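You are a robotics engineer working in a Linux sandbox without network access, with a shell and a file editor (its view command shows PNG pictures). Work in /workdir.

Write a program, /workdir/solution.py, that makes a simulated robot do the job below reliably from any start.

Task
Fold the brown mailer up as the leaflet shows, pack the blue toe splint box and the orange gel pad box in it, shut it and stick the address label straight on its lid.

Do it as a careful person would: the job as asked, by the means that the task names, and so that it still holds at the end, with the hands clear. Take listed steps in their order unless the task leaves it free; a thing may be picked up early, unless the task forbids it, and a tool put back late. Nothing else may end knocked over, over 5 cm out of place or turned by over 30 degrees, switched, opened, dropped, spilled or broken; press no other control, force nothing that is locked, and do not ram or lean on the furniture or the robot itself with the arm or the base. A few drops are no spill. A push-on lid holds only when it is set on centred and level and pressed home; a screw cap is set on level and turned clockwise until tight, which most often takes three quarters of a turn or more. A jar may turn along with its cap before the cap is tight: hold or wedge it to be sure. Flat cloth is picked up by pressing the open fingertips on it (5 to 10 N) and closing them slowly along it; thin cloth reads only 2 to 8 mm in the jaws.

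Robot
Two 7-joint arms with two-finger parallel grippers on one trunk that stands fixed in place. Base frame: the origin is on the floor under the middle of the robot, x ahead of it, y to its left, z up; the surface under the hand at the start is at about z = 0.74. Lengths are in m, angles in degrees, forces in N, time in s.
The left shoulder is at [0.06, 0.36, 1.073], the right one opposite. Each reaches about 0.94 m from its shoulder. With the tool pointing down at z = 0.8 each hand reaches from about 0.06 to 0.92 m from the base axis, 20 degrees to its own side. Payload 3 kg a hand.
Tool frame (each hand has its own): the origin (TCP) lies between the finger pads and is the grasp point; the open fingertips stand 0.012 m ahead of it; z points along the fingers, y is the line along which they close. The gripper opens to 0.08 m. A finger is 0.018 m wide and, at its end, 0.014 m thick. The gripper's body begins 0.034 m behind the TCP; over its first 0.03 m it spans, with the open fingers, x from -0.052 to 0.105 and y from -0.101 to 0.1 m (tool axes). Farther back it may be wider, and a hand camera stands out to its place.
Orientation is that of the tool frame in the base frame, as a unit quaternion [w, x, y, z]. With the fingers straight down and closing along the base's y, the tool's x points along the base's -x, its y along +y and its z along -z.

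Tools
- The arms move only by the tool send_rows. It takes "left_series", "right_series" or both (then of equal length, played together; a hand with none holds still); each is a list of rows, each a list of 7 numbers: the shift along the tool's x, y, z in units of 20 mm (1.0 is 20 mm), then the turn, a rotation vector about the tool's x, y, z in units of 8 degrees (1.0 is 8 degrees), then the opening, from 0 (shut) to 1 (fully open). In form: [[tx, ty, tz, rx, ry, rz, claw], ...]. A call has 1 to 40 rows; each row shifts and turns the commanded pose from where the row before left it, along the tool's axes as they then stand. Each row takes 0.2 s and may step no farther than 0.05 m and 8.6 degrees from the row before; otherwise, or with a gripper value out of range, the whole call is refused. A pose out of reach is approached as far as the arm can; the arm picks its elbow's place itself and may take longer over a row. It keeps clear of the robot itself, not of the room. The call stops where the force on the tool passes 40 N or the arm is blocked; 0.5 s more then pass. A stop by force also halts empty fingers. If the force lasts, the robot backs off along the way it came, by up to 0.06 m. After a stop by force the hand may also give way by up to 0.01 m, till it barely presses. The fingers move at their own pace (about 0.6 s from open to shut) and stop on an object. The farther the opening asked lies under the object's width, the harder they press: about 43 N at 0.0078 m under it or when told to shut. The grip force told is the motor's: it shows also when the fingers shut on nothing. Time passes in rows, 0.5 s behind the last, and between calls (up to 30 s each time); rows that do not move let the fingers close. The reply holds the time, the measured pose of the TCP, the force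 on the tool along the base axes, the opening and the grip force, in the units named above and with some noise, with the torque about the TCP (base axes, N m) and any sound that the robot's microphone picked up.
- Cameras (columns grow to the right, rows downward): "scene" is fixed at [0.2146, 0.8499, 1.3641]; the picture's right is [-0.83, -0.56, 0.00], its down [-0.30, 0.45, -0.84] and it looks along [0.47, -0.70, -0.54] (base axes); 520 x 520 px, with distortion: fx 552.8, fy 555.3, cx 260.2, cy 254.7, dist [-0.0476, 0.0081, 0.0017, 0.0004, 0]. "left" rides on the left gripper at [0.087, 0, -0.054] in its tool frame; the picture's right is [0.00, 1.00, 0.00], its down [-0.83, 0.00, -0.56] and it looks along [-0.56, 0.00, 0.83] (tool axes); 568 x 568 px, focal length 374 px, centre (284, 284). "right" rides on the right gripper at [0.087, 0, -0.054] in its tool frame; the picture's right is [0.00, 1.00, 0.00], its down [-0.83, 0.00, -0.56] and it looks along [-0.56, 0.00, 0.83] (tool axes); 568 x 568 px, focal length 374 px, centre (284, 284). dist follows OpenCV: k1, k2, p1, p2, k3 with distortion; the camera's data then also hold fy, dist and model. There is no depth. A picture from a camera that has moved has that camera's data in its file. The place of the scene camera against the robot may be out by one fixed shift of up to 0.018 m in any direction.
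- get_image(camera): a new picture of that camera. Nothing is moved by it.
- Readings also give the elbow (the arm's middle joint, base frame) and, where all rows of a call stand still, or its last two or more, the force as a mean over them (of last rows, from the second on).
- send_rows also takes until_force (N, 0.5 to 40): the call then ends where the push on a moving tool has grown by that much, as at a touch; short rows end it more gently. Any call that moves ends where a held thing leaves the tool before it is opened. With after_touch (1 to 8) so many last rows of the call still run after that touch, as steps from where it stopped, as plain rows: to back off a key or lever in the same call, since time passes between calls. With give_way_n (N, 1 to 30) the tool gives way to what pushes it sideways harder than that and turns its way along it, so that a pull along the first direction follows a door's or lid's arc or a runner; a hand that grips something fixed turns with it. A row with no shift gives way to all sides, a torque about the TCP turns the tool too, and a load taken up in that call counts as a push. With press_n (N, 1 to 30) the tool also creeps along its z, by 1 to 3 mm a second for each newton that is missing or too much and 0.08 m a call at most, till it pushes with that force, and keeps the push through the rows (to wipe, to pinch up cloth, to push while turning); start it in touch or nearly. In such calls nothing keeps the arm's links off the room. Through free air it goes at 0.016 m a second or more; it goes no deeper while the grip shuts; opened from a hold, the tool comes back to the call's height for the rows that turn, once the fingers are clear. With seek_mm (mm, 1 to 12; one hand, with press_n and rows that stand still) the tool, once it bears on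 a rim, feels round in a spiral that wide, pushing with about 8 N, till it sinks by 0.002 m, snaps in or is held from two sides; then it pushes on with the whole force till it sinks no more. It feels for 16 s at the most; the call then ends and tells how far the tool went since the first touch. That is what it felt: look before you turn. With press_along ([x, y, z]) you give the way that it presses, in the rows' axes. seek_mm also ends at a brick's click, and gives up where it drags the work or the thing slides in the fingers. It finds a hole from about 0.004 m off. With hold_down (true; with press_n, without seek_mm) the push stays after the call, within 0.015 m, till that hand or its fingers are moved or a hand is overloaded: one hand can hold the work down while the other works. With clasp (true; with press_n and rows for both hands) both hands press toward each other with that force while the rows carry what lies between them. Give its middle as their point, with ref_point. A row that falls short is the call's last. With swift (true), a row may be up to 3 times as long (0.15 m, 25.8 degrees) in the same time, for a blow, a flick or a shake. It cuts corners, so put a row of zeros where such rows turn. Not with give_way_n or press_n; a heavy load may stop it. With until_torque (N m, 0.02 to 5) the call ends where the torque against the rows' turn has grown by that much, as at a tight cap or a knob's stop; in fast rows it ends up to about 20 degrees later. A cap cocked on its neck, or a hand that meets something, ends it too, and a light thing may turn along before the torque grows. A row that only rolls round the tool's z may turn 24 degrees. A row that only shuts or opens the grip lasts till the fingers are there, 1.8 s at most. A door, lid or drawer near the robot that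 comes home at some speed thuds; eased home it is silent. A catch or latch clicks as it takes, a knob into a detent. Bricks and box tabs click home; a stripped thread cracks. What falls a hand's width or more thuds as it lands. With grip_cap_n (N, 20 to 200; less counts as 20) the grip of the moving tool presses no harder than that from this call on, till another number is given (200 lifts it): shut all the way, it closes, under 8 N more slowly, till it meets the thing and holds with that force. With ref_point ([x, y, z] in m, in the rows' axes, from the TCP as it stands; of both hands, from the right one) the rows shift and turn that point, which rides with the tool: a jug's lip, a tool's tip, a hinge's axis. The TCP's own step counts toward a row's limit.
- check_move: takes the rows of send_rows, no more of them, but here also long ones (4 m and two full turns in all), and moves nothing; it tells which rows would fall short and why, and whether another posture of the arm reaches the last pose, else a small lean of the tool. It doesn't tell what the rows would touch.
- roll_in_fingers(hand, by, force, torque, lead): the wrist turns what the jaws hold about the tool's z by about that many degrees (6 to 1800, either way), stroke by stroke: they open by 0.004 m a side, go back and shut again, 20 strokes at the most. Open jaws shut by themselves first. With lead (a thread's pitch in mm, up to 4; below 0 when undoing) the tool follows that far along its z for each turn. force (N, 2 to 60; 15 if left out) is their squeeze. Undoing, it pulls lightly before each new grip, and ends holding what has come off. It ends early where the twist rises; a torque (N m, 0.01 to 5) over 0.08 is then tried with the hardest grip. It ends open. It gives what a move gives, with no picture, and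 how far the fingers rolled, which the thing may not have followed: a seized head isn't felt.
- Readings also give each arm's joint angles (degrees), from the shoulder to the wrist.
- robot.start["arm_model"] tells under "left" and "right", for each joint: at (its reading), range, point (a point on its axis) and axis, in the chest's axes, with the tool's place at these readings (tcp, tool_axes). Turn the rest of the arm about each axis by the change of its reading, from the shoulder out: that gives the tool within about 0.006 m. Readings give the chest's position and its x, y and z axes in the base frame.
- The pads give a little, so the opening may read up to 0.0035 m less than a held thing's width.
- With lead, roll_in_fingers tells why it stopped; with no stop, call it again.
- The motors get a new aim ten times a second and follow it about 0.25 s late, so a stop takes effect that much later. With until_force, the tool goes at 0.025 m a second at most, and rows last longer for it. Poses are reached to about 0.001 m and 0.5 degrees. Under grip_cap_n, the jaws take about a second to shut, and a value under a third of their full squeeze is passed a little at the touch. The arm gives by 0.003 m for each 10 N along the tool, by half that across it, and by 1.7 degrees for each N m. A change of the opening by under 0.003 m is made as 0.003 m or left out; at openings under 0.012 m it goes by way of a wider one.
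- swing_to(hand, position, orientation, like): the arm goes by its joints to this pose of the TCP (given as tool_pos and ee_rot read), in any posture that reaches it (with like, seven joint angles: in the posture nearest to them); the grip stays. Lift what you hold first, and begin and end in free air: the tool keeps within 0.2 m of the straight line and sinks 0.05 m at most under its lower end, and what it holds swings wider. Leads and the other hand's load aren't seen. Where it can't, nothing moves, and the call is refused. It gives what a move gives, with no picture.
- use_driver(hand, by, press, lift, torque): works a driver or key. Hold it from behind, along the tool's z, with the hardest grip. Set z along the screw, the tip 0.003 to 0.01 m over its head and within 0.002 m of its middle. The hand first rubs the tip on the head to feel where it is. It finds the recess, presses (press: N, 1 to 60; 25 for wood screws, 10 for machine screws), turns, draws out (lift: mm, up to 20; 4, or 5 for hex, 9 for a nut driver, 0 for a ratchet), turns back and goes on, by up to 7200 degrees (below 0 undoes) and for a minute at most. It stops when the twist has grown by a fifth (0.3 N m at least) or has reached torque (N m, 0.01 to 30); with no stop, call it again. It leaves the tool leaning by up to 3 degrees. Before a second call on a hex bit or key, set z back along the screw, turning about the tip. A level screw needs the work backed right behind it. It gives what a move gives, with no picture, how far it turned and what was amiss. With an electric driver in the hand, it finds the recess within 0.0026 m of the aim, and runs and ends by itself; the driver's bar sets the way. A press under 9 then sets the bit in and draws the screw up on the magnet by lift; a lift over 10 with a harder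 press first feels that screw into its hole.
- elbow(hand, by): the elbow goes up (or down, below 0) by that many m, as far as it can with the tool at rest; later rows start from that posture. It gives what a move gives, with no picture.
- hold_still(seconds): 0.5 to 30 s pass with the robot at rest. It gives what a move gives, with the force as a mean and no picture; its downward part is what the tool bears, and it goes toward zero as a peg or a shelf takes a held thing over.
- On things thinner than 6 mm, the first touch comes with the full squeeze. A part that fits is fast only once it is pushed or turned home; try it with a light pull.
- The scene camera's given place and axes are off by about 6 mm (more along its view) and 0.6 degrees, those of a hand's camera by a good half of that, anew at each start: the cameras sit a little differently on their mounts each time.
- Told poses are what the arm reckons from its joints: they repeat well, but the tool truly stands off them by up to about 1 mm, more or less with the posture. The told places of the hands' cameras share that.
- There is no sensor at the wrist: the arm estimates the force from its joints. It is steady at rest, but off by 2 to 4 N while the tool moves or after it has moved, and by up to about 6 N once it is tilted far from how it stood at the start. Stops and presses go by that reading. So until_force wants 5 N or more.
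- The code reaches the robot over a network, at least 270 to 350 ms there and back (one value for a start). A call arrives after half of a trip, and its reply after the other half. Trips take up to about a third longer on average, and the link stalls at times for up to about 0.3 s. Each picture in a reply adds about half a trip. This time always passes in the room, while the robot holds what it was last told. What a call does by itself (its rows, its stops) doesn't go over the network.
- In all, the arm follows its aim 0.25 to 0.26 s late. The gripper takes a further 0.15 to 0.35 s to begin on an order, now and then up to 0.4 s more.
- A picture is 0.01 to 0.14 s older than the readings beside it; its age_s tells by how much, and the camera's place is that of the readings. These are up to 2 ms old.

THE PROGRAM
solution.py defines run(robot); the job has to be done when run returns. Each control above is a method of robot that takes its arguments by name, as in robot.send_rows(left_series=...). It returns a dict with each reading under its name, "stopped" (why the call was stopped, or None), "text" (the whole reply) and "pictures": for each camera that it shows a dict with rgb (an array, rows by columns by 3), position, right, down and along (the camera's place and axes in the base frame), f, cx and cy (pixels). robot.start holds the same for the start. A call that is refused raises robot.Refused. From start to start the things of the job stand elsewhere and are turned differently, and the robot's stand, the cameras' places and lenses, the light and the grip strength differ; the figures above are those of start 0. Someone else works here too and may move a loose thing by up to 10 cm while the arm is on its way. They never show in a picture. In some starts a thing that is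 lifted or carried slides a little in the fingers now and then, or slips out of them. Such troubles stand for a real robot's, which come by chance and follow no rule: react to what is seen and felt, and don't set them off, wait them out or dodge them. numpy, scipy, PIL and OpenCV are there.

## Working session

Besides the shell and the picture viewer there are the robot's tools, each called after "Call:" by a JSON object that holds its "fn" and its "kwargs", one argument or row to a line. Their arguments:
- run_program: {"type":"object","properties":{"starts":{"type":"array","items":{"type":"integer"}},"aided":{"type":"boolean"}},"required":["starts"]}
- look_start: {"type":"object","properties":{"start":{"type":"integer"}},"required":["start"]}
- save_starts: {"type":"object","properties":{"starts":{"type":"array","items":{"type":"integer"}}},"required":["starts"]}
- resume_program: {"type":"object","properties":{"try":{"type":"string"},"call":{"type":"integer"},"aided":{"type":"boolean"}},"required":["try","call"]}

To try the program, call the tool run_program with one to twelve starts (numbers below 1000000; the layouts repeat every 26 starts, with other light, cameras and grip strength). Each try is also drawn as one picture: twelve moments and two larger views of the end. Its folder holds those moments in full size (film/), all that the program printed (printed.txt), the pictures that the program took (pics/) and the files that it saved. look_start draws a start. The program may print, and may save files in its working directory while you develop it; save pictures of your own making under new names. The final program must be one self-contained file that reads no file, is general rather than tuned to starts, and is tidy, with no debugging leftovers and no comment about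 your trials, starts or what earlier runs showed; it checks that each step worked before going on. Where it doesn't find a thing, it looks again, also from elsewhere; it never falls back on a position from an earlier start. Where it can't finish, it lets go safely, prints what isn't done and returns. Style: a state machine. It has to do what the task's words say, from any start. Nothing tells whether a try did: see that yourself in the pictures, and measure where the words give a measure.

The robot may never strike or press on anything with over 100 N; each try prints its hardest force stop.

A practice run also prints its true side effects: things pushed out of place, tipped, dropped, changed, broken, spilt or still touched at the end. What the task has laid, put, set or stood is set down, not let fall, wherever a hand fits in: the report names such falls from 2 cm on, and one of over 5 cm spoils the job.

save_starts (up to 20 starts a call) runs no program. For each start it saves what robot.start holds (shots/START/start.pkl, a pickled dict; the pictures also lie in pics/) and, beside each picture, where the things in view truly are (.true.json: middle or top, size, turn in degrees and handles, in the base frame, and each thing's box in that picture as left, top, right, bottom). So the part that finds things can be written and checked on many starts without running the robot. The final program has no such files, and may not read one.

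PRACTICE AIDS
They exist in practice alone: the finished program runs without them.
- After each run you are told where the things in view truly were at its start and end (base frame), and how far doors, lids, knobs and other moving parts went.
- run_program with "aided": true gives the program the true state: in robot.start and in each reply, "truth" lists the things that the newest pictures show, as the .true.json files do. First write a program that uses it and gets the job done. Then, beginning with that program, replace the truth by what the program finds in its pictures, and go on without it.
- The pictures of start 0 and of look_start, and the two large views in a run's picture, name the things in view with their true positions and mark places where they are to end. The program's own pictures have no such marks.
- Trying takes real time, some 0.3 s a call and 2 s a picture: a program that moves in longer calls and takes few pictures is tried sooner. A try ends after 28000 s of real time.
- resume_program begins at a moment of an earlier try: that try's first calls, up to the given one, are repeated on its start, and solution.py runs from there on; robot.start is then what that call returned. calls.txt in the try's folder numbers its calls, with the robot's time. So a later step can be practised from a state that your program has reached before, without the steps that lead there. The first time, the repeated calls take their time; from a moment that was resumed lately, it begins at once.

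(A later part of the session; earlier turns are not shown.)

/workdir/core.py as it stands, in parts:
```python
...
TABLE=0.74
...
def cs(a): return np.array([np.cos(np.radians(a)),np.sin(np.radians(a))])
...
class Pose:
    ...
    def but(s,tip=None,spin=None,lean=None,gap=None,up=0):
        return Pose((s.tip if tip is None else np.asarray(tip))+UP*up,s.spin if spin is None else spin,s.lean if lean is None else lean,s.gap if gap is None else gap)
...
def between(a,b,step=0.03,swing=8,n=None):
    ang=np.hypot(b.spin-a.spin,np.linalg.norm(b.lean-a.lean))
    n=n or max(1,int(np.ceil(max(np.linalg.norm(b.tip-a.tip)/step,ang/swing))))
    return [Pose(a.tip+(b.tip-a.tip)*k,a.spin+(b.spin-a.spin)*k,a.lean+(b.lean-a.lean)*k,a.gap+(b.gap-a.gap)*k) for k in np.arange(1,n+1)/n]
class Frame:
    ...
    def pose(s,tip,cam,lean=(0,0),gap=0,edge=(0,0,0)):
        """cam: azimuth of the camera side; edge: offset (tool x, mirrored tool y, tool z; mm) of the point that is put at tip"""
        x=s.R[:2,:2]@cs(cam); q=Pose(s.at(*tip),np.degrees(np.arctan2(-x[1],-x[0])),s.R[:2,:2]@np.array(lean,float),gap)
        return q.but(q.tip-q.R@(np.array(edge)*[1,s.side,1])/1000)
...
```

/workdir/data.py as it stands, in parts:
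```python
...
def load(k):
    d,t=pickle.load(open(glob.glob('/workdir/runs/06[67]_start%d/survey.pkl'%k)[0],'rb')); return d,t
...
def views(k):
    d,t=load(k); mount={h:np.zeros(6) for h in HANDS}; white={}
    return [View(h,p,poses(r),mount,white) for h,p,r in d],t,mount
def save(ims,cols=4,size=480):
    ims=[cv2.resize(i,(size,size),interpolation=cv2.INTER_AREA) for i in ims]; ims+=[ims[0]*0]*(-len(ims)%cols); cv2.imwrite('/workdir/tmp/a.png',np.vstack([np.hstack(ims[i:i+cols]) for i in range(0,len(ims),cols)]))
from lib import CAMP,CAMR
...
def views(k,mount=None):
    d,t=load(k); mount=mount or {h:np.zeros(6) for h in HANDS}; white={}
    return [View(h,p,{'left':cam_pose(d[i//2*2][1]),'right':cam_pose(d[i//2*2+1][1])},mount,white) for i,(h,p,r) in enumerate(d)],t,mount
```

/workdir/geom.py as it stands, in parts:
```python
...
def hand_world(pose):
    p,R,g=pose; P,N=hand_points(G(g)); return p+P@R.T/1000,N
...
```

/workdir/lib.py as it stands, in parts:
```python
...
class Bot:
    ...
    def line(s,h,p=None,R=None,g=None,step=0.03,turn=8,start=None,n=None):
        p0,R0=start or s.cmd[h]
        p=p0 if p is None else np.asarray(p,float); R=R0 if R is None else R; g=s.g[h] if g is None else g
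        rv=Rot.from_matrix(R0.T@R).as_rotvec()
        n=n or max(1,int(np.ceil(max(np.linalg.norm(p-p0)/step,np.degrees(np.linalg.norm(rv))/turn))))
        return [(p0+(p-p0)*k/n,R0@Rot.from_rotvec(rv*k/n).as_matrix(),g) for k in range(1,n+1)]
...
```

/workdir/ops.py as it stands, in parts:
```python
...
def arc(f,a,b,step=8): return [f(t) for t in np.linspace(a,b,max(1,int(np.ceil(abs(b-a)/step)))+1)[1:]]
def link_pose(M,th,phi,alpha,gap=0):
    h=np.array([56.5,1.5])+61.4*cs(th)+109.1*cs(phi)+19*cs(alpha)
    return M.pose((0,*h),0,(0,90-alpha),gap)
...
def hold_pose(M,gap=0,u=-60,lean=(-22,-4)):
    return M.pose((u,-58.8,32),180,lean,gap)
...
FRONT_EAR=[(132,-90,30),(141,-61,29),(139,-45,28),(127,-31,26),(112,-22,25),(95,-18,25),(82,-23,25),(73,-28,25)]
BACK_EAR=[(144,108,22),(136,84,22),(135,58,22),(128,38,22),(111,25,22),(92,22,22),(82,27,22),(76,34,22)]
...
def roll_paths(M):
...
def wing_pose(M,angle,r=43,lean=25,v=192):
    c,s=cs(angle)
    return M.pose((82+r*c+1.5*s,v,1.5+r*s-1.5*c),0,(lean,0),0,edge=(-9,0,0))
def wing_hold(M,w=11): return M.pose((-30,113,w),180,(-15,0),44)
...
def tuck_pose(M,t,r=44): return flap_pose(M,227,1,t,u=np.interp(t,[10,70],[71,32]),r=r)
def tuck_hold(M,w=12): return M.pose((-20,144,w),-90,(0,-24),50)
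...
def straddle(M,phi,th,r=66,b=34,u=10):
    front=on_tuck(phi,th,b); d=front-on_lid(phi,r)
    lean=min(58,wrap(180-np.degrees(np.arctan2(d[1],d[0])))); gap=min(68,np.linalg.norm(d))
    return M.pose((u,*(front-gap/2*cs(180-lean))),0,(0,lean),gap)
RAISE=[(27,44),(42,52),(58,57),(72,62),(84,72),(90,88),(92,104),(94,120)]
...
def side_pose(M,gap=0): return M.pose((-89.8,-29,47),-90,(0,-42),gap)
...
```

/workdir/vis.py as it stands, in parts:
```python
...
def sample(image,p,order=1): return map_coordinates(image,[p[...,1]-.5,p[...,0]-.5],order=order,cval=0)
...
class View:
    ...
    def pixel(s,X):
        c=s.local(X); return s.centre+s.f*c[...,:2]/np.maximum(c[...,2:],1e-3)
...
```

```bash
cd /workdir && cat > v6.py <<'EOF'
from data import *
cal=pickle.load(open('tmp/cal.pkl','rb')); ims=[]
for k in range(13):
    V,t,mount=views(k,cal[k][1]); o=[]
    for N,z,pc,U in (('blue toe splint box',18,20,40),('orange gel pad box',17,75,35),('label feeder',75,50,45)):
        F=Frame(t[N]['centre'],t[N]['yaw']); X=np.array([F.at(u,v+(25 if z==75 else 0),z) for u in range(-U,U+1,3) for v in range(-20,21,2)]); w=[]
        for v in V:
            p=v.pixel(X)
            if sample(v.free,p,0).all(): w.append(np.percentile(sample(v.warm,p),pc))
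        o.append(' '.join('%d'%(100*x) for x in w))
    print(k,' | '.join(o))
EOF
python3 v6.py
```

```text
0 -19 -21 -37 | 44 20 24 46 41 48 | -2 -1 -2
1 -15 -14 -28 -36 -31 | 32 35 27 45 48 | 0 -2 -2 -1 -2
2 -29 -4 -24 -35 | 42 34 25 42 49 | -1 -2 -1 -1 -1
3 -33 -20 -35 -37 | 47 10 37 49 | 0 0 -1 -2
4 -24 -4 -35 | 37 23 49 35 49 | -1 -1 -2 -2
5 -35 -7 -27 -36 | 46 27 39 45 48 | -1 -2 -2 -2 -1
6 -32 -5 -12 -35 -34 | 36 25 46 36 50 | -1 -1 0 -1 -1
7 -35 -21 -5 -29 -35 -31 | 46 0 34 45 48 34 | 0 -1 -1 0 -1
8 -29 -10 -29 -34 | 34 46 46 | -1 -1 -2 -2
9 -31 -22 -23 -36 | 39 42 41 46 13 | -2 0 -1 -2 -2
10 -35 -13 -29 -37 | 36 37 43 34 47 20 | -2 -2 -2 -2 -2
11 -19 -2 -14 -33 | 44 22 44 47 24 | -2 -2 -1
12 -32 0 -20 -34 | 46 28 44 42 48 | 0 0 -2 -1
```

```bash
cd /workdir && cat > v7.py <<'EOF'
from data import *
cal=pickle.load(open('tmp/cal.pkl','rb')); ims=[]
x,y=np.meshgrid(np.arange(1.25,.3,-.0035),np.arange(.9,-.9,-.0035),indexing='ij'); X=np.stack([x,y,x*0+TABLE],-1)
for k in range(13):
    V,t,mount=views(k,cal[k][1]); best=np.full(x.shape,9.); im=np.zeros((*x.shape,3),np.uint8)
    for v in V[:10]:
        p=v.pixel(X); d=np.linalg.norm(X-v.eye,axis=2)/(v.eye[2]-TABLE)+9*(sample(v.free,p,0)==0); c=cv2.remap(v.rgb,*np.float32(p-.5).transpose(2,0,1),cv2.INTER_LINEAR); im[d<best]=c[d<best][:,::-1]; best=np.minimum(d,best)
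    for a in np.arange(.4,1.21,.1): cv2.line(im,(0,int((1.25-a)/.0035)),(8,int((1.25-a)/.0035)),(0,255,255))
    for a in (.8,.9): im[int((1.25-a)/.0035),::4]=(0,255,255)
    for a in (-.6,0,.6): im[::4,int((.9-a)/.0035)]=(0,255,255)
    cv2.putText(im,str(k),(10,20),0,.7,(0,0,255),2); ims.append(im)
ims+=[ims[0]*0]*3; cv2.imwrite('tmp/a.png',np.vstack([np.hstack(ims[i:i+4]) for i in range(0,16,4)]))
EOF
python3 v7.py
```

```text
(no output)
```

View /workdir/tmp/a.png

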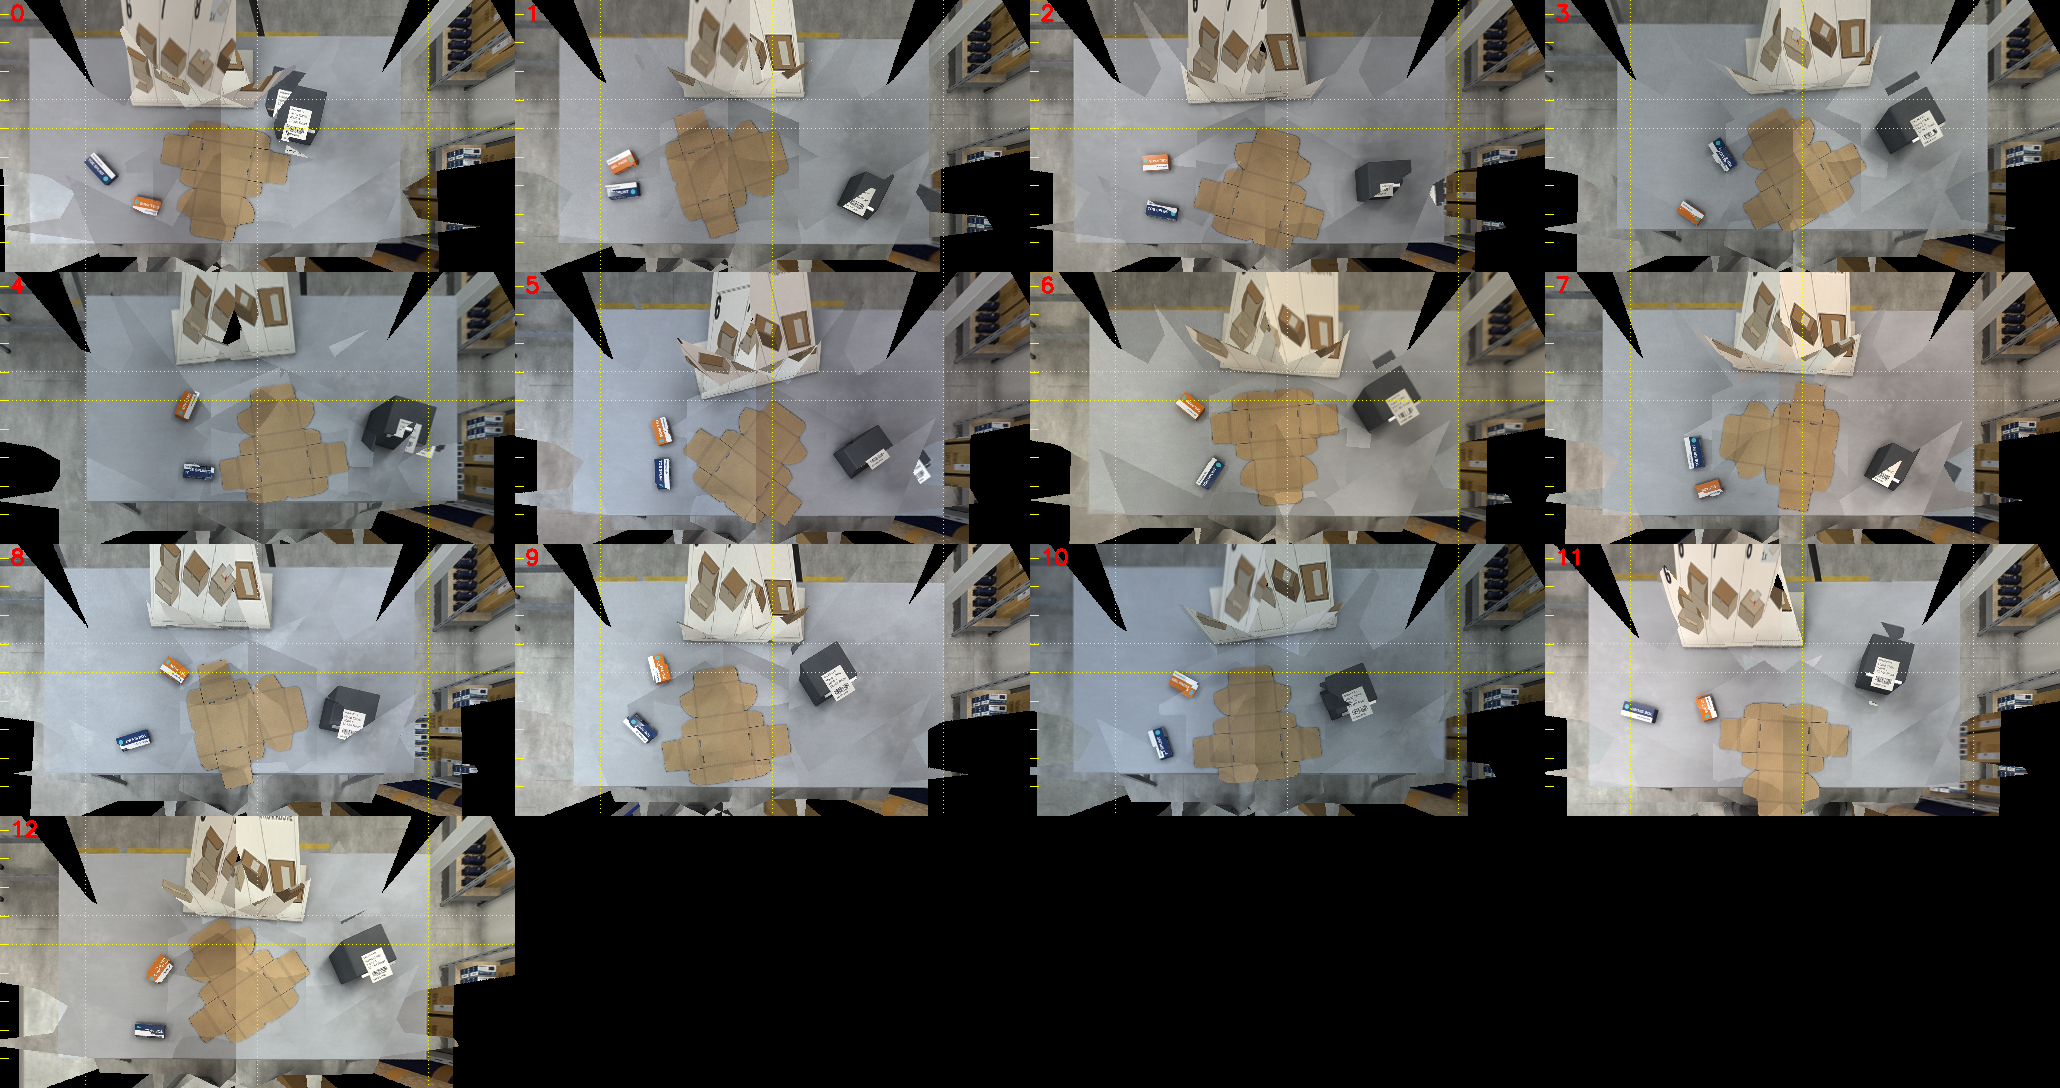

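```bash
cd /workdir && grep -v '^    ' runs/038_start9/log.txt | cut -c1-175 | sed 's/M\[[^]]*\] //' | tail -n 48
```

```text
  F [ 7.4  2.2 15.9]
drag 64.9 [-6.  0.  0.] -1.0
  F [ 4.5  1.5 19.6]
drag 71.8 [-3.  1.  0.] 0.0
hold r 78.1 [-29.7 112.2   5. ] c [-30.  113.   -3.7] F [-1.8  5.1 20.3] g 0.0436 y90 t0 Llidwing=0 lid=0 Rlidwing=0 tuck=-0
under l 81.8 [137.  192.6 -15.5] c [133.  192.  -16.1] F [ 6.5 -1.3  2.4] g 0.0 y90 t0 Llidwing=0.1 lid=0 Rlidwing=1.3 tuck=-0
40 l 84.0 [124.6 193.   24.3] c [124.1 192.   24.2] F [ 2.3 -2.5  1.4] g 0.0 y90 t0 Llidwing=0.1 lid=0 Rlidwing=44.8 tuck=-0
deep l 87.7 [ 55.9 192.9  21.9] c [ 54.5 192.   21.8] F [ 2.  -0.3  3.2] g 0.0 y90 t0 Llidwing=0.1 lid=-0 Rlidwing=147.6 tuck=-0
off l 96.6 [113.8 192.8  34.1] c [113.  192.   34.2] F [-0.2 -1.   1.3] g 0.0 y90 t0 Llidwing=0.1 lid=0 Rlidwing=86 tuck=-0
  sync right [ 0.1  0.3 -1.2]
hold l 103.5 [-30.4 113.4   4.9] c [-30.  113.   -2.4] F [-2.   4.9 24.5] g 0.0436 y90 t0 Llidwing=0.1 lid=0 Rlidwing=86 tuck=-0
under r 107.1 [135.7 191.8 -16.3] c [133.  192.  -16.1] F [ 5.8 -0.5 -2.2] g 0.0 y90 t0 Llidwing=0 lid=0 Rlidwing=86 tuck=-0
40 r 109.3 [124.8 191.4  24.6] c [124.1 192.   24.2] F [ 0.9 -0.2 -2.2] g 0.0 y90 t0 Llidwing=43.6 lid=0 Rlidwing=86 tuck=-0
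deep r 113.3 [ 55.2 191.9  21.7] c [ 54.5 192.   21.8] F [ 0.6 -0.2  1.4] g 0.0 y90 t0 Llidwing=147 lid=-0 Rlidwing=86 tuck=-0
off r 122.2 [113.6 191.9  34. ] c [113.  192.   34.2] F [-1.9  0.5 -1. ] g 0.0 y90 t0 Llidwing=85.9 lid=0 Rlidwing=86 tuck=-0
  sync left [-0.8  1.3 -0.2]
drag 127.3 [-127.    1.    0.] -90.0
  F [ 6.   4.1 17.3]
drag 149.8 [-8. -6.  0.] -2.0
  F [ 2.6  6.8 16.7]
drag 156.7 [-2. -1.  0.] 1.0
hold r 168.7 [-20.8 144.8   6.1] c [-20.  144.   -5.2] F [ 3.3 -5.  21.1] g 0.0499 y-1 t0
40 l 174.5 [ 54.2 269.5  23.8] c [ 51.5 269.8  24.8] F [2.1 4.5 1.2] g 0.0 y-2 t0 Llidwing=85.8 lid=0 Rlidwing=85.9 tuck=46.8
deep l 178.3 [ 33.2 194.7  14.8] c [ 32.  194.3  14.2] F [1.  3.5 5.9] g 0.0 y-2 t0 Llidwing=85.8 lid=0 Rlidwing=85.9 tuck=163.1
off l 192.6 [ 39.9 257.4  34.3] c [ 38.5 258.5  35.1] F [-1.9  0.1  2.3] g 0.0 y-2 t0 Llidwing=85.8 lid=0 Rlidwing=85.9 tuck=97.9
pinched l 203.5 [  1.6 228.1  20.1] c [  0.  227.7  20.5] F [-2.5  4.3  1.8] g 0.0029 y-2 t0 bW=0 lid=-0 RbE=0.1 tuck=88.6
up l 209.2 [  0.5  73.7 189.7] c [ -0.   73.7 190.6] F [-0.3  1.6 -2.4] g 0.0029 y-1 t0 bW=79.1 lid=7.4 RbE=0.1 tuck=5.9
waited r 212.0 [-26.3 -20.7   6.3] c [-25. -22.  -3.] F [ 3.  -1.1 20.4] g 0.0799 y-1 t0
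down l 216.9 [  1.3 228.4  80.1] c [ -0.  228.2  79.2] F [-2.7  1.   4.1] g 0.0029 y-2 t0 bW=23.8 lid=-2 RbE=0.1 tuck=24
push l 218.0 [  0.3 227.4  78.2] c [  0.  220.8  76.2] F [-0.6 16.   9. ] g 0.0029 y-2 t0 bW=23.6 lid=-2.9 RbE=0.1 tuck=26.5
push l 219.0 [  0.1 225.9  77.8] c [  0.  217.1  74.7] F [ 0.2 20.1 10.1] g 0.0029 y-2 t0 bW=24.4 lid=-4.6 RbE=0.1 tuck=27.9
push l 220.1 [ -0.1 219.4  75.6] c [ -0.  213.4  73.2] F [-2.5 11.6  6.5] g 0.0029 y-2 t0 bW=42.3 lid=-32 RbE=0.1 tuck=37.2
90 l 223.9 [  0.5 163.  128.7] c [  0.  161.9 126.9] F [-2.5  6.   6.5] g 0.0029 y-1 t0 bW=85.6 lid=-59.1 RbE=0.1 tuck=44
145 l 227.6 [ -0.5  92.9 134.8] c [ -0.   90.  132.4] F [-1.4  6.4 10.9] g 0.0029 y-1 t0 bW=140.2 lid=-95.3 RbE=-9.7 tuck=20.4
155 l 228.8 [ -0.7  88.7 127.4] c [  0.   84.7 123.1] F [ 1.8 11.4 15.8] g 0.0029 y-1 t0 bW=148.1 LbE=-28.8 lid=-103.8 RbE=-28.8 tuck=21.7
held l 249.7 [ -0.3  86.6 125.4] c [  0.   84.7 123.1] F [-2.5  5.   9.7] g 0.0029 y-1 t0 bW=151 LbE=-45.1 lid=-105.6 RbE=-45.1 tuck=19.9
back l 253.8 [  1.1 159.4 131.8] c [ -0.  159.8 131. ] F [-3.6 -1.1  3.2] g 0.0029 y-1 t0 bW=87 lid=-58.9 RbE=-24.1 tuck=49.8
free l 257.6 [  1.7 170.7 179.3] c [ -0.  170.2 179.9] F [-1.5  0.9  1.9] g 0.0359 y-1 t0 bW=83.3 lid=-57.2 RbE=-24.1 tuck=48.8
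F out r 261.4 [  71.3 -135.3  111.9] c [  72.  -135.2  112.2] F [ 1.  -0.3 -0.1] g 0.0 y-1 t0 bW=83.2 fW=0.6 LfE=0
over l 265.9 [-58.1   3.8  11.2] c [-58.   4.  12.] F [-0.8  1.   1.7] g 0.0799 y-1 t0 bW=83.2 fW=0.6 LfE=0 RfE=0
hold l 267.4 [-58.3   3.9   3.4] c [-58.   4.  -2.] F [ 2.9  3.1 17.8] g 0.0799 y-1 t0 bW=83.1 fW=0.6 LfE=0 RfE=0
40 r 273.4 [  71.1 -102.7   26.8] c [  72.  -102.    26.7] F [ 0.3 -3.1 -2.8] g 0.0 y-3 t0 bW=82.4 fW=39.4 LfE=0 RfE=0
90 r 275.7 [ 71.  -65.8  44.4] c [ 72.  -64.9  43.7] F [ 1.2 -3.  -1.2] g 0.0 y-3 t0 bW=82.4 fW=82.5 LfE=0 RfE=0
132 r 277.8 [ 71.1 -32.5  33.8] c [ 72.  -32.2  32.2] F [-0.8 -0.6  2.3] g 0.0 y-3 t0 bW=82.4 fW=125 LfE=0 RfE=0
139 r 278.8 [ 70.6 -28.3  30.4] c [ 72.  -27.9  28.1] F [ 0.2 -0.1  3.3] g 0.0 y-3 t0 bW=82.4 fW=132 LfE=0 RfE=0
held r 307.7 [ 70.7 -28.5  30.1] c [ 72.  -27.9  28.1] F [ 0.2 -0.2  2.4] g 0.0 y-3 t0 bW=82.4 fW=132.6 LfE=0 RfE=0
off r 310.4 [ 71.5 -82.1  41.4] c [ 72.  -81.6  40.8] F [ 0.9  0.2 -0.9] g 0.0 y-3 t0 bW=82.4 fW=78.8 LfE=0 RfE=0
free l 312.7 [-57.7   4.4  73. ] c [-58.   4.  73.] F [-1.2  0.4  1.6] g 0.0799 y-3 t0 bW=82.3 fW=78.8 LfE=0 RfE=0
```

```bash
cd /workdir && cat > d8.py <<'EOF'
from ops import *; import geom
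def low(poses,h):
    X=np.vstack([geom.hand_world(q.t())[0] for q in poses]); return X[(X[:,2]<TABLE+h)&(X[:,0]>0)]
def dense(P): return [q for a,b in zip(P,P[1:]) for q in between(a,b,0.01)]
S={}
for s in (1,-1):
    C=Frame((0.155,0),90,s); S['wing',s]=[wing_hold(C)]+dense([wing_pose(C,-16,64).but(up=.03),wing_pose(C,-16,64)]+arc(lambda t:wing_pose(C,t),-16,150))
    A=Frame((0.025,0),-90,s); e,u,o,d=roll_paths(A); S['roll',s]=dense(e+u+o+d); S['hold',s]=[hold_pose(A)]
    for sw,cam,lean in ((FRONT_EAR,-90,6),(BACK_EAR,180,44)):
        P=[A.pose(p,cam,(lean,0),0) for p in sw]; S['ear',cam,s]=dense([P[0].but(tip=P[0].tip+A.R@[0.04,0,0.02])]+P)
B=Frame((0.032,0),0,-1)
S['tuck']=[tuck_hold(B)]+arc(lambda t:tuck_pose(B,t),-16,160)
S['back']=[link_pose(B,0,0,88,36)]+[B.pose((0,*(np.array([56.5,1.5])+r*cs(e)+19*cs(al))),0,(0,90-al),0) for e,r,al in [(7,171,90),(35,171,52),(22,171,46),(22,143,46)]]
D=Frame((0.125,0),0,-1); S['close']=[side_pose(D),straddle(D,*RAISE[0]).but(tip=straddle(D,*RAISE[0]).tip+[0,.04,0])]+[straddle(D,*k) for k in RAISE]
for k,P in S.items():
    o=[]
    for h in (0.025,0.085):
        X=low(P,h)*1000; o.append(' '.join('%d:%d..%d'%(x,X[m,1].min(),X[m,1].max()) for x in range(0,300,40) if (m:=(X[:,0]>=x)&(X[:,0]<x+40)).any()))
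    print(k,'\n   ',o[0],'\n   ',o[1])
EOF
python3 d8.py
```

```text
('wing', 1) 
    0:-42..200 40:-42..193 
    0:-161..241 40:-161..230 80:-75..-18 120:-69..-21
('roll', 1) 
    0:-334..-278 
    0:-373..15 40:-268..-12
('hold', 1) 
     
    0:68..107 40:68..101
('ear', -90, 1) 
    0:-141..-77 
    0:-247..23 40:-157..-59
('ear', 180, 1) 
    0:-200..-82 40:-213..-75 80:-221..-130 120:-221..-135 
    0:-244..-75 40:-262..-69 80:-280..-87 120:-291..-92 160:-262..-92 200:-243..-152
('wing', -1) 
    0:-200..42 40:-193..42 
    0:-241..161 40:-219..161 80:18..75 120:21..69
('roll', -1) 
    0:278..334 
    0:-15..373 40:-15..268
('hold', -1) 
     
    0:-107..-68 40:-101..-68
('ear', -90, -1) 
    0:77..141 
    0:-23..247 40:59..157
('ear', 180, -1) 
    0:82..200 40:76..213 80:130..221 120:136..221 
    0:75..244 40:69..262 80:87..280 120:92..291 160:92..262 200:152..243
tuck 
    0:129..316 40:129..316 80:129..152 
    0:6..403 40:6..342 80:77..320 120:89..144
back 
    0:195..260 40:195..260 
    0:127..375 40:127..375 80:210..248
close 
    160:-142..-142 200:-142..-142 
    80:-88..368 120:-95..368 160:-168..-34 200:-168..-22 240:-95..-39 280:-88..-59
```

```bash
cd /workdir && for r in 039 040 041; do echo "== $r"; tail -n +3 runs/${r}_start9/solution.py; done; cut -c1-170 runs/041_start9/log.txt | sed 's/M\[[^]]*\] //' | head -24; cut -c1-190 runs/060_start9/log.txt | sed 's/M\[[^]]*\] //' | head -32
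```

```text
== 039
def run(robot):
    A=Arms(robot); edge=0.40; M=locate(A,-1); F,L=hands_b(M)
    A.travel(170,**{L:Pose([0.42,0.42,0.93],-90)})
    take_front(A,M); st(A,M,F,'took',['fW','bW'])
    N=Frame((edge+0.025,0.08),-90,-1); slide(A,M,N); st(A,N,F,'turned',['fW','bW'])
    M=locate(A,-1); ears(A,M); M=swap(A,M); st(A,M,'left','swapped',['fW','bW']); ears(A,M); roll(A,M); M=swap(A,M); roll(A,M); let_front(A,M)
== 040
def check(A,h,path,tag):
    r=A.robot.check_move(**{h+'_series':A.rows(h,path)})
    log(tag,len(path),r['text'][:260].replace('\n',' | '))
def J(A): log('J',A.last['left_joint angles'],A.last['left_elbow'],A.last['right_joint angles'],A.last['right_elbow'])
def run(robot):
    A=Arms(robot); M=locate(A,1); J(A); st(A,M,'left','at')
    for dy in (0,-0.03,-0.06):
        N=Frame(M.c+[0,dy,0],M.yaw,1)
        for lean in ((-22,-5),(-22,0),(-15,-3)):
            q=hold_pose(N,34,lean=lean); check(A,'left',A.path('left',q),(dy,lean))
    r=robot.elbow(hand='left',by=-0.08); A.last=r; J(A); log(r['text'][:100])
    q=hold_pose(M,34); check(A,'left',A.path('left',q),'elbow')
== 041
def run(robot):
    A=Arms(robot); M=locate(A,-1)
    M=swap(A,M); st(A,M,'left','swapped',['fW','bW']); ears(A,M); roll(A,M); M=swap(A,M); roll(A,M); let_front(A,M)
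  TEXT left hand out of reach, approached as far as the arm can: row 1 (row 1: the arm would meet the robot's body; short by 0.005 m and 7.0 degrees)
  TEXT left hand out of reach, approached as far as the arm can: row 1 (row 1: the arm would meet the robot's body; short by 0.005 m and 7.0 degrees)
  TEXT left hand out of reach, approached as far as the arm can: row 1 (row 1: the arm would meet the robot's body; short by 0.005 m and 7.0 degrees)
[0.525 0.1   0.74 ] -1.0
behind l 642.4 [  9.5 224.6 115.1] c [ 10.  225.  115.3] F [ 0.1 -1.6  4.3] g 0.0671 y-1 t0 bW=89.3 fW=89.3 Llidwing=85.4 lid=-60.3 tuck=48.7
(27, 44) l 644.4 [  9.2 185.1 115. ] c [ 10.  185.  115.3] F [-1.1 -0.4  5.2] g 0.0671 y-1 t0 bW=89.7 fW=89.3 Llidwing=85.4 lid=-59.3 tuck=49.8
(42, 52) l 646.3 [  9.  155.7 140.1] c [ 10.  155.5 141.1] F [0.4 0.9 4.9] g 0.0671 y-1 t0 bW=90 fW=89.3 Llidwing=85.4 lid=-44.9 tuck=53
(58, 57) l 648.2 [  8.7 119.8 157.1] c [ 10.  120.1 158. ] F [-1.1  0.8  4.1] g 0.0673 y-1 t0 bW=90.4 fW=89.4 Llidwing=85.4 lid=-30.9 tuck=56
(72, 62) l 650.1 [  8.6  86.1 162.9] c [ 10.   86.4 163.4] F [-0.7  0.2  4.4] g 0.0673 y-1 t0 bW=90.8 fW=89.4 Llidwing=85.4 lid=-17.6 tuck=59
(84, 72) l 652.3 [  7.9  55.7 158.9] c [ 10.   55.3 159.3] F [0.  2.  4.8] g 0.0645 y-1 t0 bW=90.8 fW=89.4 Llidwing=85.4 lid=-6.1 tuck=70.1
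(90, 88) l 653.8 [  8.   42.  151.7] c [ 10.   41.1 151.8] F [-0.4 -0.8  5.2] g 0.0579 y-1 t0 bW=90.8 fW=89.4 Llidwing=85.4 lid=-0.1 tuck=87.7
(92, 104) l 655.5 [  8.4  38.3 146.1] c [ 10.   38.4 146.5] F [-1.1 -1.5  6.6] g 0.051 y-1 t0 bW=90.8 fW=89.4 Llidwing=85.4 lid=2.5 tuck=104
(94, 120) l 657.1 [  8.2  37.3 141.3] c [ 10.   37.4 141.4] F [-0.3 -1.2  6.3] g 0.0425 y-1 t0 bW=90.7 fW=89.4 Llidwing=85.4 lid=4.3 tuck=121.4
str l 663.0 [  8.2  37.4 141.1] c [ 10.   37.4 141.4] F [-0.4 -1.2  5.9] g 0.0422 y-1 t0 bW=90.7 fW=89.4 Llidwing=85.4 lid=4 tuck=121.4
let go l 667.8 [  8.2  37.5 141.1] c [ 10.   37.4 141.4] F [-0.2 -0.8  6. ] g 0.0422 y-1 t0 bW=90.7 fW=89.4 Llidwing=85.4 lid=3.7 tuck=121.2
(110, 120) l 670.2 [  8.6  17.  132.8] c [ 10.   16.6 132.9] F [ 1.9 -0.6  4.6] g 0.0418 y-1 t0 bW=90.8 fW=89.4 Llidwing=85.4 lid=17.2 tuck=122.6
(124, 120) l 671.9 [  8.    1.5 120.6] c [ 10.    0.8 121. ] F [-1.4  0.3  2.6] g 0.042 y-1 t0 bW=90.8 fW=89.4 Llidwing=85.7 lid=31.8 tuck=123
(136, 120) l 673.6 [  7.5  -9.7 107.7] c [ 10.  -10.  107.9] F [-1.2  0.   3.5] g 0.042 y-1 t0 bW=90.8 fW=89.4 Llidwing=87.9 lid=44.6 tuck=121.8
(146, 120) l 675.1 [  8.3 -16.5  95.5] c [ 10.  -16.8  95.6] F [-1.4  0.1  3.5] g 0.0422 y-1 t0 bW=91.1 fW=89.4 Llidwing=88.1 lid=54.9 tuck=119.2
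(152, 120) l 676.3 [  7.6 -20.1  88. ] c [ 10.  -19.8  87.6] F [-2.1  0.   3.4] g 0.0422 y-1 t0 bW=91.2 fW=89.4 Llidwing=88.3 lid=61.1 tuck=116.5
(156, 118) l 677.6 [  8.2 -21.3  82.3] c [ 10.  -21.9  82.2] F [-1.6 -0.5  2.3] g 0.042 y-1 t0 bW=91.3 fW=89.4 Llidwing=88.4 lid=66 tuck=112.3
(157, 66, -18, 64) l 679.1 [  8.5 -33.5  80.6] c [ 10.  -33.3  80.2] F [0.2 1.6 2.8] g 0.0647 y0 t0 bW=91.1 fW=89.3 Llidwing=88.4 lid=65 tuck=104.2
(164, 66, -6, 66) l 680.3 [  8.6 -38.8  79.2] c [ 10.  -38.5  79.1] F [ 0.5 -0.1  5.1] g 0.0642 y0 t0 bW=91.2 fW=89.3 Llidwing=88.6 lid=72 tuck=102.4
(172, 66, 4, 66) l 681.6 [  8.1 -40.6  76.4] c [ 10.  -40.8  75.9] F [-1.3 -1.2  4.1] g 0.0645 y0 t0 bW=91.3 fW=89.3 Llidwing=88.7 lid=79.6 tuck=98.4
(180, 66, 8, 66) l 682.9 [  8.2 -41.5  69.7] c [ 10.  -41.4  69. ] F [ 0.1 -0.3  5.8] g 0.0642 y0 t0 bW=91.2 fW=89.1 Llidwing=88.9 lid=88.8 tuck=90.8
press l 684.1 [  8.1 -41.7  67.8] c [ 10.  -41.4  67. ] F [-0.8  0.9  5.5] g 0.0645 y0 t0 bW=91.2 fW=89.2 Llidwing=89 lid=91.2 tuck=88.4
press l 685.4 [  8.1 -41.7  67.3] c [ 10.  -41.4  65. ] F [-0.1  1.5  8.7] g 0.0645 y0 t0 bW=91.2 fW=89.2 Llidwing=89 lid=91.2 tuck=88.4
press l 686.6 [  8.1 -41.7  66.4] c [ 10.  -41.4  63. ] F [ 1.   1.4 12.6] g 0.0645 y0 t0 bW=91.2 fW=89.2 Llidwing=89 lid=91.2 tuck=88.4
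held l 697.5 [  8.1 -41.7  66.4] c [ 10.  -41.4  63. ] F [ 1.1  1.3 12.4] g 0.0645 y0 t0 bW=91.2 fW=89.2 Llidwing=89 lid=91.2 tuck=88.4
up l 699.7 [  8.1 -41.3  91.6] c [ 10.  -41.4  93. ] F [0.  0.2 1.3] g 0.0645 y0 t0 bW=91.2 fW=89.2 Llidwing=89 lid=91.2 tuck=88.4
later l 712.2 [  8.  -41.4 171.9] c [ 10.  -41.4 173. ] F [ 0.3 -0.7  1.4] g 0.0645 y0 t0 bW=91.2 fW=89.2 Llidwing=89 lid=91.2 tuck=88.4
```

```bash
cd /workdir && cut -c1-230 runs/040_start9/log.txt; grep -n "hold_pose" runs/04[12]_start9/*.py | head -3; cut -c1-170 runs/042_start9/log.txt | sed 's/M\[[^]]*\] //' | grep -v "^    " | head -24
```

```text
J [90.9, -66.4, -98.8, 161.4, -80.2, 37.8, 24.0] [0.146, 0.6531, 1.188] [22.3, 28.7, 20.3, 147.9, -17.0, -13.4, -33.8] [0.2521, -0.25, 1.3129]
at l 377.6 [-102.5  -39.6  130.7] c [-102.5  -39.6  130.7] F [0.7 0.8 1.8] g 0.0251 M[0.426,0.078,0.742] y-91 t0
(0, (-22, -5)) 7 every row is in reach
(0, (-22, 0)) 7 every row is in reach
(0, (-15, -3)) 7 every row is in reach
(-0.03, (-22, -5)) 7 every row is in reach
(-0.03, (-22, 0)) 7 every row is in reach
(-0.03, (-15, -3)) 7 every row is in reach
(-0.06, (-22, -5)) 7 every row is in reach
(-0.06, (-22, 0)) 7 every row is in reach
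(-0.06, (-15, -3)) 7 every row is in reach
J [88.7, -80.1, -99.3, 161.0, -86.8, 50.4, 25.7] [0.1341, 0.675, 1.114] [22.3, 28.7, 20.3, 147.9, -17.0, -13.5, -33.8] [0.2521, -0.25, 1.3129]
time: 382.3
left_tool_pos: [0.3873, 0.1868, 0.8813]
left_ee_rot: [0.107, 0.331, 0.911, -0.219]
left_
elbow 7 every row is in reach
swapped l 388.6 [-59.8 -58.3  31.5] c [-60.  -58.8  32. ] F [ 0.1 -0.3  2.6] g 0.0029 y-90 t0 bW=75.8 fW=84.9
mid r 400.1 [112.2 -22.3  25.5] c [112. -22.  25.] F [ 1.1 -1.5  2.2] g 0.0 y-89 t0 bW=75.9 fW=84.8 lid=-59 RbE=-22.5 RfE=86
deep r 402.3 [ 73.  -28.   24.9] c [ 73. -28.  25.] F [0.5 0.9 0.5] g 0.0 y-90 t0 bW=75.9 fW=84.8 lid=-59 RbE=-22.5 RfE=150.7
off r 411.0 [111.7 -21.7  74.9] c [112. -22.  75.] F [ 0.4 -1.6  0.3] g 0.0 y-90 t0 bW=75.9 fW=84.8 lid=-59 RbE=-22.5 RfE=88.3
mid r 423.1 [111.2  24.4  21.7] c [111.  25.  22.] F [ 0.5  0.4 -0.4] g 0.0 y-91 t0 bW=89 fW=85.4 lid=-59.1 RbE=74.1 RfE=88.2
deep r 425.4 [76.2 33.9 22.8] c [76. 34. 22.] F [ 0.1 -1.3 -0.5] g 0.0 y-89 t0 bW=80.3 fW=84.5 lid=-59.1 RbE=135.3 RfE=88.2
off r 433.9 [161.4  24.2  52.4] c [161.  25.  52.] F [ 0.  -1.5 -0.9] g 0.0 y-90 t0 bW=79.5 fW=84.7 lid=-59.1 RbE=78.3 RfE=88.2
in r 445.5 [234.5 -46.2 -22.8] c [234.6 -46.  -23.5] F [ 0.9 -1.   0. ] g 0.0194 y-90 t0 bW=78.8 fW=84.7 RbE=78.2 RfE=88.2 RinW=-0 RoutW=0.2
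40 r 447.9 [220.7 -38.8  47.5] c [220.9 -37.6  46.6] F [ 0.4 -0.6 -1.4] g 0.0495 y-89 t0 bW=78.6 fW=84.2 RbE=78.2 RfE=88.2 RinW=9.1 RoutW=27.6
90 r 450.5 [126.7  -8.7  87.5] c [127.1  -8.   86.8] F [ 0.9 -1.9 -0.8] g 0.0495 y-90 t0 bW=76.5 fW=84.4 RbE=87.9 RfE=88.6 RinW=5.9 RoutW=84.6
126 r 452.6 [100.1  -8.3  78.7] c [100.   -8.   77.2] F [ 0.7 -1.8  2.3] g 0.0495 y-90 t0 bW=76.5 fW=84.6 RbE=91.2 RfE=90.6 RinW=13.4 RoutW=90.5
over r 454.6 [75.6 -8.5 67.2] c [75.5 -8.  65.7] F [ 0.8 -0.8  2.9] g 0.0495 y-90 t0 bW=76.6 fW=84.5 RbE=96.6 RfE=102.6 RinW=12.7 RoutW=91.3
d r 457.9 [75.  -8.1 28.2] c [75.  -8.  25.7] F [-0.9 -2.4  2.3] g 0.0497 y-90 t0 bW=77.5 fW=84.7 RbE=95.1 RfE=89.9 RinW=67.6 RoutW=90.3
d r 461.5 [87.6 -8.4 27.3] c [88.8 -8.  26. ] F [-3.  -2.4  0.4] g 0.0156 y-90 t1 bW=78.5 fW=84.3 RbE=89.4 RfE=89.5 RinW=114.6 RoutW=89.7
home r 464.7 [89.5 -8.3 26.4] c [89.7 -8.  26. ] F [-0.3 -2.4 -0.9] g 0.0088 y-90 t0 bW=79.9 fW=84.3 RbE=90 RfE=89.9 RinW=122.4 RoutW=90.5
pinch r 475.8 [89.8 -6.4 26.5] c [89.8 -6.  26. ] F [-1.1 -2.4 -0.7] g 0.0088 y-90 t0 bW=81.1 fW=84.6 RbE=89.9 RfE=89.9 RinW=121.1 RoutW=90.4
down r 481.8 [89.1 -6.4 21.2] c [89.8 -6.  19. ] F [-2.  -0.9  1. ] g 0.0121 y-90 t0 bW=81.3 fW=84.9 RbE=89.8 RfE=89.9 RinW=119.9 RoutW=90.3
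down r 483.1 [88.6 -5.8 20.7] c [89.8 -6.  15. ] F [-0.6 -2.6 11. ] g 0.0121 y-90 t0 bW=81.5 fW=85 RbE=89.8 RfE=89.8 RinW=115.9 RoutW=90.2
down r 484.3 [88.5 -5.8 20.3] c [89.8 -6.  13. ] F [ 0.6 -4.  14.2] g 0.0123 y-90 t0 bW=81.8 fW=84.9 RbE=89.6 RfE=89.6 RinW=111.5 RoutW=90.1
down r 485.4 [88.5 -5.7 20. ] c [89.8 -6.  11. ] F [ 1.5 -4.8 19.4] g 0.0125 y-90 t0 bW=82 fW=84.9 RbE=89.6 RfE=89.6 RinW=109 RoutW=90
down r 486.5 [88.2 -5.6 19.7] c [89.8 -6.   9. ] F [ 2.9 -6.1 24.5] g 0.0128 y-90 t0 bW=82.3 fW=84.8 RbE=89.6 RfE=89.6 RinW=106.3 RoutW=90
wait r 490.3 [88.1 -5.2 19.7] c [89.8 -6.   9. ] F [ 2.4 -4.9 24.8] g 0.0128 y-90 t0 bW=82.5 fW=84.7 RbE=89.6 RfE=89.6 RinW=106.1 RoutW=90
open r 493.7 [89.6 -6.  27.3] c [89.8 -6.  26. ] F [-1.8 -0.3 -0.1] g 0.0304 y-90 t0 bW=82.5 fW=84.7 RbE=89.3 RfE=89.4 RinW=105.6 RoutW=89.1
STOP stopped in row 3 (right hand): the force on the tool passed its limit at 46 N (the reading
```

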